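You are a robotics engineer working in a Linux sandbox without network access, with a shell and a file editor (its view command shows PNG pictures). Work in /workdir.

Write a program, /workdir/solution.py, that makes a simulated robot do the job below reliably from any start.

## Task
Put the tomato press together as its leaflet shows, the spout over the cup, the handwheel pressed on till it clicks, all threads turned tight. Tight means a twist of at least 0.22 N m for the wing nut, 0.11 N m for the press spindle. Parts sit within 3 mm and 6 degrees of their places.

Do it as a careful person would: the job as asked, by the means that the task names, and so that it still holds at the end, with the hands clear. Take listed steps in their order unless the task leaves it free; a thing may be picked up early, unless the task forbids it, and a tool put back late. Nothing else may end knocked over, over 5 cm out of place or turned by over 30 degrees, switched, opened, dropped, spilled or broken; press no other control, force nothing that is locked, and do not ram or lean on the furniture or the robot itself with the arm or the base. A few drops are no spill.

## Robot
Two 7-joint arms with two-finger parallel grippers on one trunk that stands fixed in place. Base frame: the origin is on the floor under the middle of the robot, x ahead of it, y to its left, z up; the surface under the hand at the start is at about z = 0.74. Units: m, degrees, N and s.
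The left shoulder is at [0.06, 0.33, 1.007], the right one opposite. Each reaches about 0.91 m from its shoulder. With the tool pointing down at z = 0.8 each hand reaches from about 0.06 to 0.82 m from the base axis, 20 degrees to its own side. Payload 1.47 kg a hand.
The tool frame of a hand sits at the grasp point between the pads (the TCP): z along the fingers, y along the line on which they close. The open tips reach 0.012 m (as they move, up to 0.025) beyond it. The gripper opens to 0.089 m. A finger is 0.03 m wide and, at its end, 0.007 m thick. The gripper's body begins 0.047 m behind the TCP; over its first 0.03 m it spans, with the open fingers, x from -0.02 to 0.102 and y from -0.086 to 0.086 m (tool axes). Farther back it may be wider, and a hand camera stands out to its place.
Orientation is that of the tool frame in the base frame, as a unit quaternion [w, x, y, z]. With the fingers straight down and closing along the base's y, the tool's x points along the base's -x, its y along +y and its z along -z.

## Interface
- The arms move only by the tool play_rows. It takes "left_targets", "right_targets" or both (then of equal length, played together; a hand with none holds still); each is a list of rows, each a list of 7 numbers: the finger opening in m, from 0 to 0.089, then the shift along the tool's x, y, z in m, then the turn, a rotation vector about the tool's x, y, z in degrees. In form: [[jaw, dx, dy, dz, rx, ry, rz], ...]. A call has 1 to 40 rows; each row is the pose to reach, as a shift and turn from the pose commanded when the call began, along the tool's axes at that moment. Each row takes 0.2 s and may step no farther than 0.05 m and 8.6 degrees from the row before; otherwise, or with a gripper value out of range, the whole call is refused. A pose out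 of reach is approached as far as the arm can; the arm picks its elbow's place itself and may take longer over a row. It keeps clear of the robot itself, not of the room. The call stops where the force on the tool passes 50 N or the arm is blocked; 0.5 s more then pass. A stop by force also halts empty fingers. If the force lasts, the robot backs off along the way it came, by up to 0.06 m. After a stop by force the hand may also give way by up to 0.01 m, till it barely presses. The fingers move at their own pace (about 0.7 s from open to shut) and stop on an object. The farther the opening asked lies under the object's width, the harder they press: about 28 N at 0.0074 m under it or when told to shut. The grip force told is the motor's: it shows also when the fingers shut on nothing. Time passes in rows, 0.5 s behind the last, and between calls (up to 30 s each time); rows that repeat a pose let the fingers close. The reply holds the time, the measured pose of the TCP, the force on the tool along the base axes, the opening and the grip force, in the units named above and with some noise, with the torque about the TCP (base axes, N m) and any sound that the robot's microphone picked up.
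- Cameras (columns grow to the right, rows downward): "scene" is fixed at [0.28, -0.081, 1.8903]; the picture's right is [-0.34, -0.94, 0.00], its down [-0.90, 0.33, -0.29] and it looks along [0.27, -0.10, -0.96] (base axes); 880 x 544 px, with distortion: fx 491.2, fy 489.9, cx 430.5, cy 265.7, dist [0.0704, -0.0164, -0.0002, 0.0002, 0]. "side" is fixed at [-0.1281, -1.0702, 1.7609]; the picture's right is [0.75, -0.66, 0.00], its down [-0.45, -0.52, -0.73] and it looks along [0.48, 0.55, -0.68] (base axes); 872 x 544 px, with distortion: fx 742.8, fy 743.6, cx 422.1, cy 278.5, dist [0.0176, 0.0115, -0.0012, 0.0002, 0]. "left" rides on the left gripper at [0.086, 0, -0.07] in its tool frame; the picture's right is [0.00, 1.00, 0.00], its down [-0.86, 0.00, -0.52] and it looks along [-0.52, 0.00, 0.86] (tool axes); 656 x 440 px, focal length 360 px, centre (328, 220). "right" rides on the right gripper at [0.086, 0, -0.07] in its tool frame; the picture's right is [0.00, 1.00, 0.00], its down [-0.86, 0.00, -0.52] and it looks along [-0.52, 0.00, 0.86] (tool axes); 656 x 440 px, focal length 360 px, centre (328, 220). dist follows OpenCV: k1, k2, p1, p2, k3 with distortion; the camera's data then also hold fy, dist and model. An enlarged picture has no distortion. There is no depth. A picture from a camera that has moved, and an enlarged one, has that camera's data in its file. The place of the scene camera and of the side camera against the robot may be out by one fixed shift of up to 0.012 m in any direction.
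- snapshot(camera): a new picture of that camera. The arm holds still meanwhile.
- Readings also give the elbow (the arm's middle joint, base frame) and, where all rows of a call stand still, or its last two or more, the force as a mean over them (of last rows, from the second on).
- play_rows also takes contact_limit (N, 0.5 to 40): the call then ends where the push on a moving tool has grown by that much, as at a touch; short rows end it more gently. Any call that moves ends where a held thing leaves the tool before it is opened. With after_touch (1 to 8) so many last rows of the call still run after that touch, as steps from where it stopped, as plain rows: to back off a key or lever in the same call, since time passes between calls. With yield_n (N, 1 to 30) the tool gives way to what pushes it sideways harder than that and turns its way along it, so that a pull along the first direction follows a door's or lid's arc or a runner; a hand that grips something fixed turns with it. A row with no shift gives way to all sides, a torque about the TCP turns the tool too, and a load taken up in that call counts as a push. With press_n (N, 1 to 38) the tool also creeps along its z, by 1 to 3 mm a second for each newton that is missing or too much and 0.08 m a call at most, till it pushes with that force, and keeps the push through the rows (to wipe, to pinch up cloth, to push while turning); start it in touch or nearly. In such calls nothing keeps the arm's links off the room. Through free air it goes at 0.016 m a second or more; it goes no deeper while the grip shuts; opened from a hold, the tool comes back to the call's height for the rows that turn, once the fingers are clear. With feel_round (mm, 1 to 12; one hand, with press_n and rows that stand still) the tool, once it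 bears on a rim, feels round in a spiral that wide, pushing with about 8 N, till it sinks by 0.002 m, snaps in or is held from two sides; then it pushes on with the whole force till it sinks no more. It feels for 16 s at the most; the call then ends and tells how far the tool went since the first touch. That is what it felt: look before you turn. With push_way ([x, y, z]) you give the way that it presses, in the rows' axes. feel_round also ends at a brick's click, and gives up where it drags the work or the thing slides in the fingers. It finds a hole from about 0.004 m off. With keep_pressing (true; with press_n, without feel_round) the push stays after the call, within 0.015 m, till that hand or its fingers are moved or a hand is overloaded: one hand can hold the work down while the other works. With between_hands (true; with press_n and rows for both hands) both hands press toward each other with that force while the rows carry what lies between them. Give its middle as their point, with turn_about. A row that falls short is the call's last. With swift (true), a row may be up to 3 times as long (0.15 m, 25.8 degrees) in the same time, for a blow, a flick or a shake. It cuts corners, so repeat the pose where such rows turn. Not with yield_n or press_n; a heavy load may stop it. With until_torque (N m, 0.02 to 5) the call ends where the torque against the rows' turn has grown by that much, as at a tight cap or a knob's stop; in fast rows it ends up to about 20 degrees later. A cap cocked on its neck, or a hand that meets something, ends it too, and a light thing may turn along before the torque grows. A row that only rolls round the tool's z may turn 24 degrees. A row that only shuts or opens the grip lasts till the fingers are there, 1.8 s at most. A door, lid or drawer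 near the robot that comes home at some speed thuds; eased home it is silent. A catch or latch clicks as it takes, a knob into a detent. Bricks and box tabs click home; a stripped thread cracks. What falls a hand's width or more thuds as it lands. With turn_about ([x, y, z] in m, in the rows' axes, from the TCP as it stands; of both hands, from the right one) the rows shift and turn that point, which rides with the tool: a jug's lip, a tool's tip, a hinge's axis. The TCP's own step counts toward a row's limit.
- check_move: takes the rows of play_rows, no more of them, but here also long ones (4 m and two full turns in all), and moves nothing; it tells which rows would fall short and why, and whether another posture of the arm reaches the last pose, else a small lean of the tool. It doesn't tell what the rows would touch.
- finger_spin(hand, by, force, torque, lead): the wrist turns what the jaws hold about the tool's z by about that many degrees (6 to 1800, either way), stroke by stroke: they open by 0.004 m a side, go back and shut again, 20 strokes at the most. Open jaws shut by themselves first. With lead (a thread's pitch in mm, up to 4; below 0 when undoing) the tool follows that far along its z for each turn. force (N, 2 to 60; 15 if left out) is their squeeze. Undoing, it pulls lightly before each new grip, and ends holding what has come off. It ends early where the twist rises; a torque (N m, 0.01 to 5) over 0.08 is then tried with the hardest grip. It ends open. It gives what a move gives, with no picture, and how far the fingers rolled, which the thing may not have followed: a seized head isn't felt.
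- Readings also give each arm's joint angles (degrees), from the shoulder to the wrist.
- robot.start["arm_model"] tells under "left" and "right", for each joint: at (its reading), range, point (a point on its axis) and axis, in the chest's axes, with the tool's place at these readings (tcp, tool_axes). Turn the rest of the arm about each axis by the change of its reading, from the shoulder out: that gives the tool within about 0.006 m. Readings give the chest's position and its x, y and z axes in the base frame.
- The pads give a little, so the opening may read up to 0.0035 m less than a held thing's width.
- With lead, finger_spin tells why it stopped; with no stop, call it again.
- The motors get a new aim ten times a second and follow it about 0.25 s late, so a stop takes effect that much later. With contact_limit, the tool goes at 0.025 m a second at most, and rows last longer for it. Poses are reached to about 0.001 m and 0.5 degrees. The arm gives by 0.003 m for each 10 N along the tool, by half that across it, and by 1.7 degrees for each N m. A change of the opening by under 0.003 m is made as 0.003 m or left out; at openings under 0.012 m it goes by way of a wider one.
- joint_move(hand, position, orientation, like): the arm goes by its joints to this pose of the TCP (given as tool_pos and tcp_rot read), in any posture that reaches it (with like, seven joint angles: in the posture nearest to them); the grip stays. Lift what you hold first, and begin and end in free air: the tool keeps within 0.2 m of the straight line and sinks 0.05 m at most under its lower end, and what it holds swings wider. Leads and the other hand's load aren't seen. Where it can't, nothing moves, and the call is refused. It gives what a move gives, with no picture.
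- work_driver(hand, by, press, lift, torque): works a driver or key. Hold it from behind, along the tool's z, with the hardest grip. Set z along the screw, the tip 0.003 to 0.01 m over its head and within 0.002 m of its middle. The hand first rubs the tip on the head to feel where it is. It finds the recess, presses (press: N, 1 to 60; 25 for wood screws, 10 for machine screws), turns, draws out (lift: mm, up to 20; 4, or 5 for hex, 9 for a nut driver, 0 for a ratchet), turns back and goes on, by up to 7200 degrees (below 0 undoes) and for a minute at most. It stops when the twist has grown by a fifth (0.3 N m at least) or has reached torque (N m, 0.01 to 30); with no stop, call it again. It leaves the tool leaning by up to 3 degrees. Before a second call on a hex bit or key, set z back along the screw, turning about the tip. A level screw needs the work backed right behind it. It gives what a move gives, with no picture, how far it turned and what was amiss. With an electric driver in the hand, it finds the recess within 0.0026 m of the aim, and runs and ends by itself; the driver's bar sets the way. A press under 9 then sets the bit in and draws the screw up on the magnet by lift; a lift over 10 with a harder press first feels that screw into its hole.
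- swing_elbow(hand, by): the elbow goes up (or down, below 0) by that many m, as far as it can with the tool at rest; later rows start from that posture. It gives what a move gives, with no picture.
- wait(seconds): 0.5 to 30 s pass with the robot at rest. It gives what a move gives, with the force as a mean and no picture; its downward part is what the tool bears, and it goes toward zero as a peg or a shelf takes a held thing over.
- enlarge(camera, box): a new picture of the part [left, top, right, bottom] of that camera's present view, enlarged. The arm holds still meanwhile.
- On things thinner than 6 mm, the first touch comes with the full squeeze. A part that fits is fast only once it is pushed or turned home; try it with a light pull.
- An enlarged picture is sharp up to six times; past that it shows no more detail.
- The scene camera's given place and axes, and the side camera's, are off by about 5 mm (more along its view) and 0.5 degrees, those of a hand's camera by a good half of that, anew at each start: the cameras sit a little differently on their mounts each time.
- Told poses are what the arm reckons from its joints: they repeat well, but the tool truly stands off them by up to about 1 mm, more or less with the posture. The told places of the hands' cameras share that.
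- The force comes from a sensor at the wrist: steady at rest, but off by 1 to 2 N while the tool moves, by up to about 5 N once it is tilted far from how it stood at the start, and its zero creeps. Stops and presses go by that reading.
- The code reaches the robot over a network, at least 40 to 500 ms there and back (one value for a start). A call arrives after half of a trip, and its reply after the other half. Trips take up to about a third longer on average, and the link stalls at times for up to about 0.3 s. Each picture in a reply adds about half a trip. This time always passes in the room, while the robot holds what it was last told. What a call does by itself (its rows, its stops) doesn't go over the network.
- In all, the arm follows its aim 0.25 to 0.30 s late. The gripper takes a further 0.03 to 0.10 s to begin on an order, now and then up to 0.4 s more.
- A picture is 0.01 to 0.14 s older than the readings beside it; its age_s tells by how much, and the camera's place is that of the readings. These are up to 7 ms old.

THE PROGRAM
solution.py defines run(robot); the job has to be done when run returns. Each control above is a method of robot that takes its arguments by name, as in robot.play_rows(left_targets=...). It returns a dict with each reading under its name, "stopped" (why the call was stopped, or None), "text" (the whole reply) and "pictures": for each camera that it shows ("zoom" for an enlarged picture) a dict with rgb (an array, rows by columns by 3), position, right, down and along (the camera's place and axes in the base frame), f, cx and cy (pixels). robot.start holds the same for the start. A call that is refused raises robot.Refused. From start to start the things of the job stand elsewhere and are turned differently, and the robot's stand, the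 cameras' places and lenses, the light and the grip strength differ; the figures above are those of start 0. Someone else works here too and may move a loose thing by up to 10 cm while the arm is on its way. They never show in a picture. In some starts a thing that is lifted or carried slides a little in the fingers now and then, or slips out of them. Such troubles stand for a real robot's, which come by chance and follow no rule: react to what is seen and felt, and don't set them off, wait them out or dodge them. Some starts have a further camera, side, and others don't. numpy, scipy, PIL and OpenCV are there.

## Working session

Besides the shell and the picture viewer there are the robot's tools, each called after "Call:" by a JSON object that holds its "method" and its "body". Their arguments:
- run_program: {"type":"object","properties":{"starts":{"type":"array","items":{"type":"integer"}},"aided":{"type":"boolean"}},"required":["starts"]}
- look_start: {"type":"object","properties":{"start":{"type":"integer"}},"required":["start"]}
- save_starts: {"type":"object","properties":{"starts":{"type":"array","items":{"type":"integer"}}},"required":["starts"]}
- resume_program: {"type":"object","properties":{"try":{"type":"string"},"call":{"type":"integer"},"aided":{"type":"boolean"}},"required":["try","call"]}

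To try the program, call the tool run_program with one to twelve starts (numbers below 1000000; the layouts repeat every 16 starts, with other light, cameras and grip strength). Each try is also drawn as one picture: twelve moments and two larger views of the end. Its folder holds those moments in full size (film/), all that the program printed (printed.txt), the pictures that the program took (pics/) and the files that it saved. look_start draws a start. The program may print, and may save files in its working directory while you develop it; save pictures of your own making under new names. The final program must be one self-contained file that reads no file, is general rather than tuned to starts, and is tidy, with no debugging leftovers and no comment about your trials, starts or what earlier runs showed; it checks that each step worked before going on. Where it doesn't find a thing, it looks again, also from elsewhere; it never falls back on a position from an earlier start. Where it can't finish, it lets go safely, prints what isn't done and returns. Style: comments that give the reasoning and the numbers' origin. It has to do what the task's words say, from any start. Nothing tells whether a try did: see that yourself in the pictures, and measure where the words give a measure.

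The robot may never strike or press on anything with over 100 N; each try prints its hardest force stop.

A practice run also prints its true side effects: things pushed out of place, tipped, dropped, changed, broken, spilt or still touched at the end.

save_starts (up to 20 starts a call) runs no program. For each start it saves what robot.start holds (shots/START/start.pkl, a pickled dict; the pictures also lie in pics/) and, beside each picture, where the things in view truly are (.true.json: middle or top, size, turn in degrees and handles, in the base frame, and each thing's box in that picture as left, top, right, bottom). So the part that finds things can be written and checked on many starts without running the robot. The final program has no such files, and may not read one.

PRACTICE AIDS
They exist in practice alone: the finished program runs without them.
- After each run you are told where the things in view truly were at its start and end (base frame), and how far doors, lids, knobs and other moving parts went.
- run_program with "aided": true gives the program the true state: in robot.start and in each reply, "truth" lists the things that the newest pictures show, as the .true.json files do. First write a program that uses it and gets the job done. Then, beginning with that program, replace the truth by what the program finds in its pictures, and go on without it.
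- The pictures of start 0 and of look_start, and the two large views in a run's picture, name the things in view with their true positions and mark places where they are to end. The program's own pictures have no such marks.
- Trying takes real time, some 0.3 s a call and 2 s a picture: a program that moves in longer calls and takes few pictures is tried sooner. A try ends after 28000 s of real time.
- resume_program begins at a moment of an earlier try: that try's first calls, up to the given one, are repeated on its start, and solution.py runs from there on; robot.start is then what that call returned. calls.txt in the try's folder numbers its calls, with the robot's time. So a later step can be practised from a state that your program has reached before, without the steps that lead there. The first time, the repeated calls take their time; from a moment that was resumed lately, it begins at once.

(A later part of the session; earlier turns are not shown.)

View /workdir/runs/001_start0/leaf_all.png

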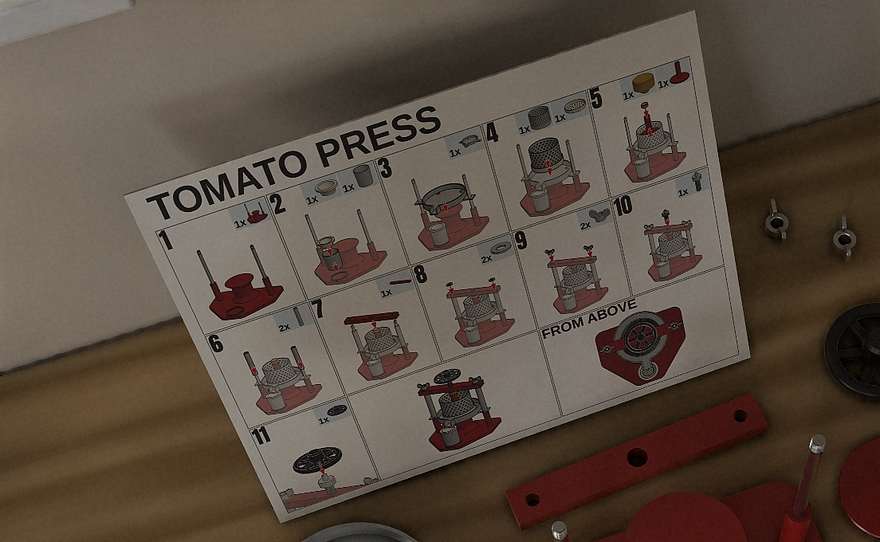

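View /workdir/runs/001_start0/leaf_s1.png

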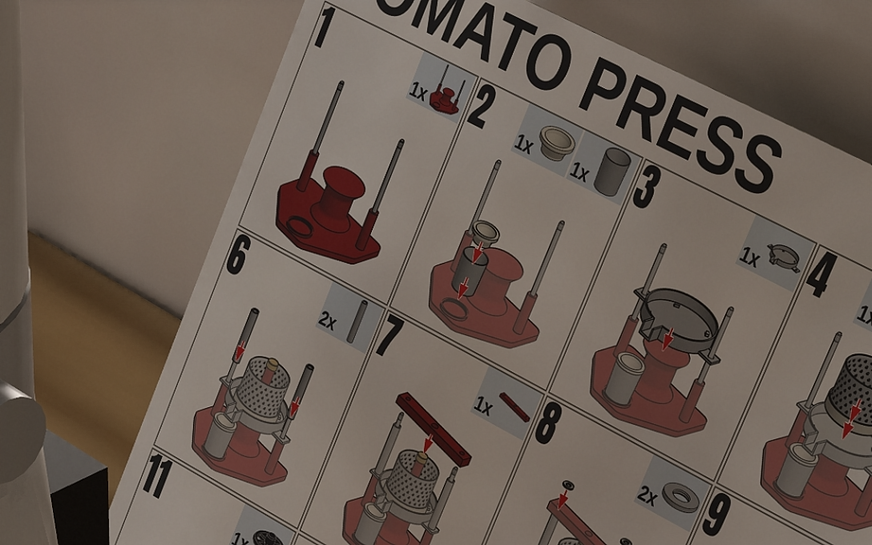

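View /workdir/runs/001_start0/leaf_s2.png

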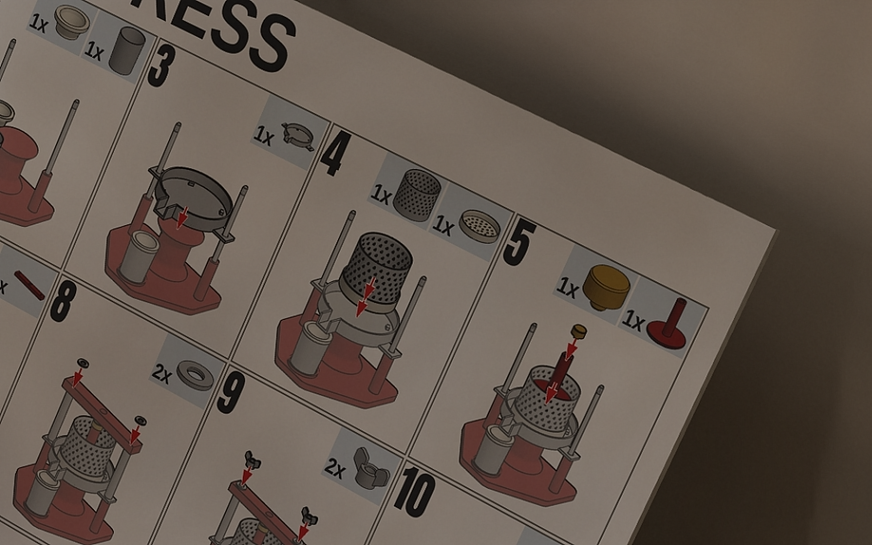

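View /workdir/runs/001_start0/leaf_s3.png

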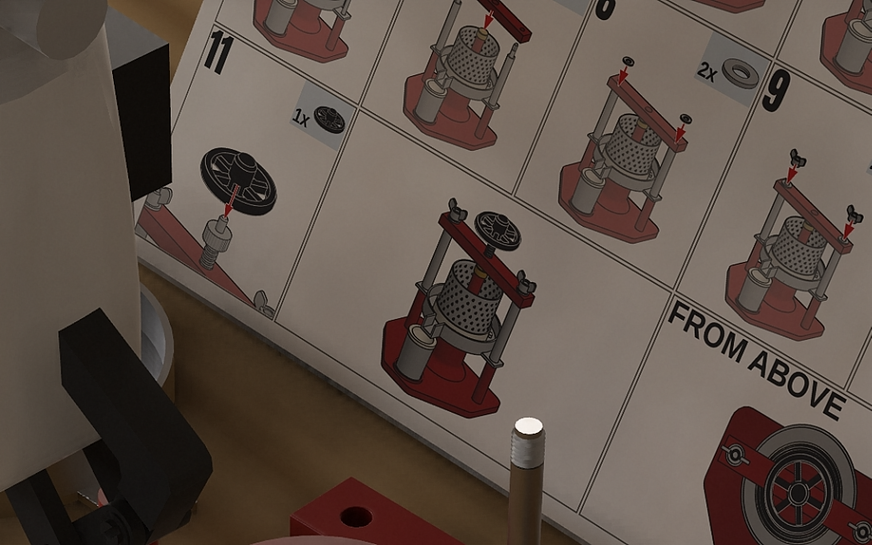

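View /workdir/runs/001_start0/leaf_s4.png

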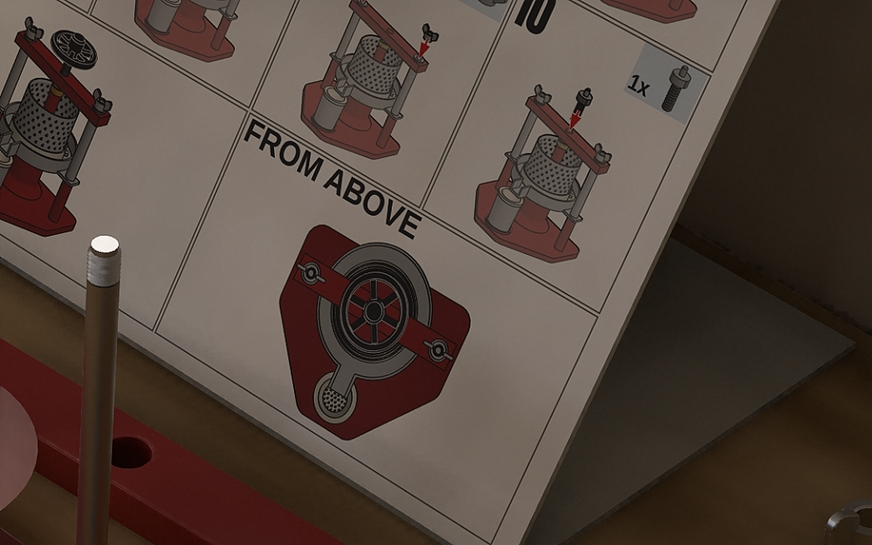

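View /workdir/runs/001_start0/parts.png

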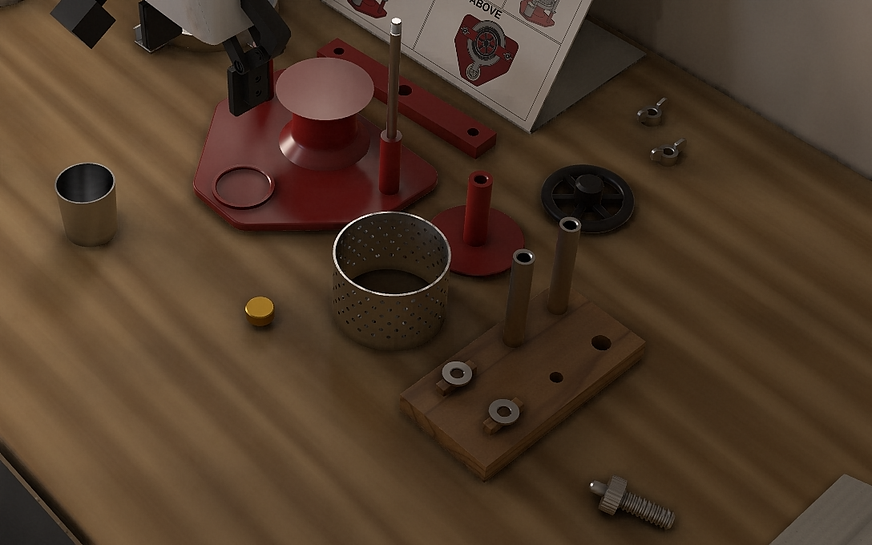

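```bash
cd /workdir; cat > tab.py <<'EOF'
import pickle, json, glob, numpy as np
from PIL import Image
for s in range(16):
    d = pickle.load(open(f'shots/{s}/start.pkl','rb'))
    th = {}
    allt=[]
    for f in glob.glob(f'shots/{s}/pics/*.true.json'):
        for t in json.load(open(f))['things']:
            key=(t['name'],tuple(t['centre']))
            th[key]=t
    print('--- start',s, list(d['pictures']), 'chest',d['chest position'],d['chest axes'][0], 'L',d['left_tool_pos'],d['left_tcp_rot'],'R',d['right_tool_pos'], 'scene', d['pictures']['scene']['position'], d['pictures']['scene']['rgb'].shape,d['pictures']['scene']['f'], d['pictures']['left']['rgb'].shape, d['pictures']['left']['f'])
    for k,t in sorted(th.items()):
        print('  ',t['name'],t['centre'],t['size'],t['yaw'],t['tilt'],t['foot_top_z'])
EOF
python3 tab.py > tab.txt; grep -- --- tab.txt; sed -n 18,90p tab.txt
python3 - <<'EOF'
import pickle
from PIL import Image
for g in range(4):
    W=Image.new('RGB',(1760,1088))
    for i in range(4):
        d = pickle.load(open(f'/workdir/shots/{g*4+i}/start.pkl','rb'))
        im=Image.fromarray(d['pictures']['scene']['rgb']).resize((880,544))
        W.paste(im,((i%2)*880,(i//2)*544))
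    W.save(f'/workdir/pics/sc{g}.png')
EOF
```

```text
--- start 0 ['scene', 'right', 'left', 'side'] chest [0.0001, 0.0, 1.0069] [1.0, 0.0004, 0.0] L [0.4611, -0.0403, 0.9799] [0.0, 0.0, 1.0, 0.0] R [0.3471, -0.4138, 1.1058] scene [ 0.28   -0.081   1.8903] (544, 880, 3) 491.2 (440, 656, 3) 360.1
--- start 1 ['scene', 'right', 'left', 'side'] chest [0.0001, -0.0, 1.0071] [1.0, 0.0004, 0.0] L [0.3705, 0.1278, 1.0786] [0.001, 0.001, 1.0, 0.0] R [0.3978, -0.2367, 1.1106] scene [ 0.3707 -0.3202  1.8511] (544, 880, 3) 451.8 (440, 656, 3) 360.1
--- start 2 ['scene', 'right', 'left', 'side'] chest [0.0, -0.0001, 1.007] [1.0, 0.0, 0.0] L [0.4628, -0.0121, 1.0323] [0.0, 0.0, 1.0, -0.001] R [0.2935, -0.4301, 1.0523] scene [0.1673 0.0648 2.2527] (544, 880, 3) 731.5 (440, 656, 3) 360.1
--- start 3 ['scene', 'right', 'left', 'side'] chest [-0.0, -0.0, 1.0069] [1.0, 0.0004, 0.0] L [0.4624, 0.02, 1.0399] [0.0, 0.0, 1.0, 0.0] R [0.2727, -0.6698, 1.0612] scene [ 0.3282 -0.2299  1.9838] (544, 880, 3) 694.9 (440, 656, 3) 360.1
--- start 4 ['scene', 'right', 'left', 'side'] chest [-0.0001, -0.0, 1.007] [1.0, 0.0004, 0.0] L [0.4629, 0.0131, 1.0847] [0.001, -0.001, 1.0, 0.001] R [0.3475, -0.4381, 1.0024] scene [0.2141 0.1535 1.8981] (544, 880, 3) 507.8 (440, 656, 3) 360.1
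--- start 5 ['scene', 'right', 'left', 'side'] chest [0.0, 0.0001, 1.007] [1.0, 0.0004, 0.0] L [0.4396, 0.1463, 1.0422] [0.0, -0.001, 1.0, -0.001] R [0.3192, -0.636, 1.005] scene [ 0.2643 -0.218   1.9603] (544, 880, 3) 712.4 (440, 656, 3) 360.1
--- start 6 ['scene', 'right', 'left', 'side'] chest [0.0001, 0.0, 1.007] [1.0, 0.0004, 0.0] L [0.3723, 0.1226, 1.1006] [0.001, -0.001, 1.0, -0.001] R [0.3879, -0.2531, 1.1102] scene [0.0807 0.1427 2.2106] (544, 880, 3) 731.5 (440, 656, 3) 360.1
--- start 7 ['scene', 'right', 'left', 'side'] chest [-0.0001, 0.0, 1.0071] [1.0, 0.0004, 0.0] L [0.3722, 0.1197, 1.0842] [0.0, 0.001, 1.0, 0.0] R [0.3208, -0.6339, 1.0551] scene [0.2345 0.1025 1.9472] (544, 880, 3) 691.9 (440, 656, 3) 360.1
--- start 8 ['scene', 'right', 'left', 'side'] chest [-0.0001, 0.0001, 1.007] [1.0, 0.0, 0.0] L [0.4608, -0.0421, 1.0126] [0.0, 0.0, 1.0, 0.0] R [0.3679, -0.4725, 1.0931] scene [ 0.623  -0.2925  1.9204] (544, 880, 3) 422.8 (440, 656, 3) 360.1
--- start 9 ['scene', 'right', 'left', 'side'] chest [0.0, -0.0, 1.007] [1.0, 0.0, 0.0] L [0.524, 0.01, 1.0401] [0.0, 0.0, 1.0, 0.0] R [0.4734, -0.3534, 1.0512] scene [ 0.7845 -0.0853  2.2961] (544, 880, 3) 731.5 (440, 656, 3) 360.1
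--- start 10 ['scene', 'right', 'left', 'side'] chest [0.0, 0.0001, 1.007] [1.0, 0.0004, 0.0] L [0.4463, 0.1228, 1.0298] [0.0, -0.001, 1.0, 0.0] R [0.3664, -0.2832, 1.0901] scene [0.3165 0.1545 1.8948] (544, 880, 3) 476.0 (440, 656, 3) 360.1
--- start 11 ['scene', 'right', 'left', 'side'] chest [0.0001, -0.0001, 1.0071] [1.0, 0.0, 0.0] L [0.4568, 0.0756, 1.0402] [0.0, 0.0, 1.0, 0.0] R [0.4904, -0.3626, 1.0159] scene [ 0.6169 -0.0023  1.9505] (544, 880, 3) 600.9 (440, 656, 3) 360.1
--- start 12 ['scene', 'right', 'left', 'side'] chest [-0.0001, -0.0003, 1.0069] [1.0, 0.0004, 0.0] L [0.4424, 0.1364, 1.0512] [0.0, -0.001, 1.0, 0.0] R [0.3516, -0.6048, 1.0871] scene [ 0.0316 -0.0631  2.2794] (544, 880, 3) 731.5 (440, 656, 3) 360.1
--- start 13 ['scene', 'right', 'left', 'side'] chest [0.0001, 0.0001, 1.0071] [1.0, 0.0004, 0.0] L [0.4498, 0.1089, 1.0467] [0.0, -0.001, 1.0, 0.0] R [0.5583, -0.3478, 1.0187] scene [0.2105 0.2339 2.2066] (544, 880, 3) 622.8 (440, 656, 3) 360.1
--- start 14 ['scene', 'right', 'left', 'side'] chest [0.0001, 0.0001, 1.0069] [1.0, 0.0004, 0.0] L [0.3664, 0.1382, 1.0949] [0.0, -0.001, 1.0, 0.0] R [0.42, -0.1943, 1.0429] scene [ 0.3633 -0.1057  1.892 ] (544, 880, 3) 606.5 (440, 656, 3) 360.1
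--- start 15 ['scene', 'right', 'left', 'side'] chest [0.0, 0.0, 1.007] [1.0, 0.0, 0.0] L [0.4517, 0.0987, 1.0362] [-0.001, 0.0, 1.0, 0.001] R [0.4629, -0.3823, 1.0696] scene [ 0.241  -0.009   1.8624] (544, 880, 3) 669.9 (440, 656, 3) 360.1
--- start 1 ['scene', 'right', 'left', 'side'] chest [0.0001, -0.0, 1.0071] [1.0, 0.0004, 0.0] L [0.3705, 0.1278, 1.0786] [0.001, 0.001, 1.0, 0.0] R [0.3978, -0.2367, 1.1106] scene [ 0.3707 -0.3202  1.8511] (544, 880, 3) 451.8 (440, 656, 3) 360.1
   crossbeam [0.759, 0.005, 0.748] [0.224, 0.032, 0.016] 91.0 0 [0.74, 0.756]
   drain tray [0.709, 0.49, 0.749] [0.112, 0.112, 0.018] 25.0 0 [0.74, 0.758]
   handwheel [0.814, -0.199, 0.754] [0.09, 0.09, 0.028] -91.0 0 [0.74, 0.768]
   juice cup [0.408, 0.094, 0.77] [0.056, 0.055, 0.06] -50.0 0 [0.74, 0.8]
   juice pan [0.669, 0.264, 0.751] [0.216, 0.175, 0.022] -89.0 0 [0.74, 0.762]
   press basket [0.564, -0.186, 0.776] [0.103, 0.103, 0.072] 10.0 0 [0.74, 0.812]
   press spindle [0.583, -0.455, 0.753] [0.03, 0.03, 0.069] -79.0 80 [0.733, 0.774]
   pressing plate [0.697, -0.19, 0.781] [0.094, 0.094, 0.083] -80.0 0 [0.74, 0.823]
   seed sieve [0.513, 0.343, 0.75] [0.058, 0.057, 0.021] -124.0 0 [0.74, 0.761]
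   spacer tube [0.662, -0.294, 0.814] [0.018, 0.017, 0.104] -93.0 0 [0.762, 0.866]
   spacer tube [0.719, -0.298, 0.814] [0.018, 0.017, 0.104] -93.0 0 [0.762, 0.866]
   thrust pad [0.712, -0.423, 0.749] [0.026, 0.026, 0.018] -118.0 0 [0.74, 0.758]
   washer [0.589, -0.345, 0.772] [0.025, 0.024, 0.002] -93.0 0 [0.771, 0.773]
   washer [0.592, -0.291, 0.772] [0.025, 0.024, 0.002] -93.0 0 [0.771, 0.773]
   wing nut [0.444, -0.26, 0.751] [0.042, 0.019, 0.022] 19.0 0 [0.74, 0.762]
   wing nut [0.912, -0.193, 0.751] [0.042, 0.019, 0.022] -151.0 0 [0.74, 0.762]
--- start 2 ['scene', 'right', 'left', 'side'] chest [0.0, -0.0001, 1.007] [1.0, 0.0, 0.0] L [0.4628, -0.0121, 1.0323] [0.0, 0.0, 1.0, -0.001] R [0.2935, -0.4301, 1.0523] scene [0.1673 0.0648 2.2527] (544, 880, 3) 731.5 (440, 656, 3) 360.1
   crossbeam [0.744, -0.281, 0.748] [0.224, 0.032, 0.016] -94.0 0 [0.74, 0.756]
   drain tray [0.477, 0.261, 0.749] [0.112, 0.112, 0.018] 94.0 0 [0.74, 0.758]
   handwheel [0.905, -0.504, 0.754] [0.09, 0.09, 0.028] 138.0 0 [0.74, 0.768]
   juice cup [0.384, -0.234, 0.77] [0.056, 0.055, 0.06] -32.0 0 [0.74, 0.8]
   juice pan [0.609, 0.039, 0.751] [0.216, 0.175, 0.022] -86.0 0 [0.74, 0.762]
   press basket [0.526, -0.433, 0.776] [0.103, 0.103, 0.072] -90.0 0 [0.74, 0.812]
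   press spindle [0.362, -0.334, 0.753] [0.03, 0.03, 0.069] 104.0 81 [0.73, 0.776]
   pressing plate [0.643, -0.436, 0.781] [0.094, 0.094, 0.083] -89.0 0 [0.74, 0.823]
   seed sieve [0.456, 0.059, 0.75] [0.058, 0.057, 0.021] -142.0 0 [0.74, 0.761]
   spacer tube [0.608, -0.558, 0.814] [0.018, 0.017, 0.104] -80.0 0 [0.762, 0.866]
   spacer tube [0.664, -0.549, 0.814] [0.018, 0.017, 0.104] -80.0 0 [0.762, 0.866]
   thrust pad [0.407, -0.506, 0.749] [0.026, 0.026, 0.018] 10.0 0 [0.74, 0.758]
   washer [0.539, -0.57, 0.772] [0.025, 0.024, 0.002] -80.0 0 [0.771, 0.773]
   washer [0.548, -0.624, 0.772] [0.025, 0.024, 0.002] -80.0 0 [0.771, 0.773]
   wing nut [0.415, -0.597, 0.751] [0.042, 0.019, 0.022] 177.0 0 [0.74, 0.762]
   wing nut [0.769, -0.457, 0.751] [0.042, 0.019, 0.022] 72.0 0 [0.74, 0.762]
--- start 3 ['scene', 'right', 'left', 'side'] chest [-0.0, -0.0, 1.0069] [1.0, 0.0004, 0.0] L [0.4624, 0.02, 1.0399] [0.0, 0.0, 1.0, 0.0] R [0.2727, -0.6698, 1.0612] scene [ 0.3282 -0.2299  1.9838] (544, 880, 3) 694.9 (440, 656, 3) 360.1
   crossbeam [0.791, -0.067, 0.748] [0.224, 0.032, 0.016] -85.0 0 [0.74, 0.756]
   drain tray [0.651, 0.387, 0.749] [0.112, 0.112, 0.018] -57.0 0 [0.74, 0.758]
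   handwheel [0.86, -0.435, 0.754] [0.09, 0.09, 0.028] 21.0 0 [0.74, 0.768]
   juice cup [0.449, -0.041, 0.77] [0.056, 0.055, 0.06] -151.0 0 [0.74, 0.8]
   juice pan [0.713, 0.177, 0.751] [0.216, 0.175, 0.022] -89.0 0 [0.74, 0.762]
   press basket [0.423, -0.273, 0.776] [0.103, 0.103, 0.072] -168.0 0 [0.74, 0.812]
   press spindle [0.786, -0.481, 0.753] [0.03, 0.03, 0.069] -160.0 80 [0.727, 0.779]
   pressing plate [0.778, -0.296, 0.781] [0.094, 0.094, 0.083] -88.0 0 [0.74, 0.823]
   seed sieve [0.472, 0.054, 0.75] [0.058, 0.057, 0.021] -93.0 0 [0.74, 0.761]
   spacer tube [0.628, -0.406, 0.814] [0.018, 0.017, 0.104] -92.0 0 [0.762, 0.866]
   spacer tube [0.685, -0.407, 0.814] [0.018, 0.017, 0.104] -92.0 0 [0.762, 0.866]
   thrust pad [0.608, -0.351, 0.749] [0.026, 0.026, 0.018] 37.0 0 [0.74, 0.758]
   washer [0.556, -0.458, 0.772] [0.025, 0.024, 0.002] -92.0 0 [0.771, 0.773]
   washer [0.558, -0.404, 0.772] [0.025, 0.024, 0.002] -92.0 0 [0.771, 0.773]
   wing nut [0.653, -0.567, 0.751] [0.042, 0.019, 0.022] -116.0 0 [0.74, 0.762]
   wing nut [0.665, -0.292, 0.751] [0.042, 0.019, 0.022] 105.0 0 [0.74, 0.762]
--- start 4 ['scene', 'right', 'left', 'side'] chest [-0.0001, -0.0, 1.007] [1.0, 0.0004, 0.0] L [0.4629, 0.0131, 1.0847] [0.001, -0.001, 1.0, 0.001] R [0.3475, -0.4381, 1.0024] scene [0.2141 0.1535 1.8981] (544, 880, 3) 507.8 (440, 656, 3) 360.1
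   crossbeam [0.731, -0.24, 0.748] [0.224, 0.032, 0.016] -102.0 0 [0.74, 0.756]
   drain tray [0.623, 0.253, 0.749] [0.112, 0.112, 0.018] -174.0 0 [0.74, 0.758]
   handwheel [0.899, -0.367, 0.754] [0.09, 0.09, 0.028] 125.0 0 [0.74, 0.768]
   juice cup [0.423, -0.065, 0.77] [0.056, 0.055, 0.06] 63.0 0 [0.74, 0.8]
   juice pan [0.648, 0.053, 0.751] [0.216, 0.175, 0.022] -81.0 0 [0.74, 0.762]
   press basket [0.369, -0.254, 0.776] [0.103, 0.103, 0.072] -165.0 0 [0.74, 0.812]
   press spindle [0.36, -0.493, 0.753] [0.03, 0.03, 0.069] 149.0 81 [0.73, 0.776]
   pressing plate [0.669, -0.42, 0.781] [0.094, 0.094, 0.083] -93.0 0 [0.74, 0.823]
   seed sieve [0.363, 0.07, 0.75] [0.058, 0.057, 0.021] -51.0 0 [0.74, 0.761]
   spacer tube [0.606, -0.531, 0.814] [0.018, 0.017, 0.104] -91.0 0 [0.762, 0.866]
   spacer tube [0.663, -0.532, 0.814] [0.018, 0.017, 0.104] -91.0 0 [0.762, 0.866]
   thrust pad [0.547, -0.448, 0.749] [0.026, 0.026, 0.018] 166.0 0 [0.74, 0.758]
   washer [0.535, -0.584, 0.772] [0.025, 0.024, 0.002] -91.0 0 [0.771, 0.773]
   washer [0.536, -0.53, 0.772] [0.025, 0.024, 0.002] -91.0 0 [0.771, 0.773]
   wing nut [0.311, -0.557, 0.751] [0.042, 0.019, 0.022] 59.0 0 [0.74, 0.762]
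   wing nut [0.755, -0.503, 0.751] [0.042, 0.019, 0.022] 21.0 0 [0.74, 0.762]
--- start 5 ['scene', 'right', 'left', 'side'] chest [0.0, 0.0001, 1.007] [1.0, 0.0004, 0.0] L [0.4396, 0.1463, 1.0422] [0.0, -0.001, 1.0, -0.001] R [0.3192, -0.636, 1.005] scene [ 0.2643 -0.218   1.9603] (544, 880, 3) 712.4 (440, 656, 3) 360.1
   crossbeam [0.793, 0.017, 0.748] [0.224, 0.032, 0.016] -90.0 0 [0.74, 0.756]
   drain tray [0.629, 0.494, 0.749] [0.112, 0.112, 0.018] -102.0 0 [0.74, 0.758]
   handwheel [0.88, -0.133, 0.754] [0.09, 0.09, 0.028] -86.0 0 [0.74, 0.768]
   juice cup [0.436, 0.227, 0.77] [0.056, 0.055, 0.06] 62.0 0 [0.74, 0.8]
```

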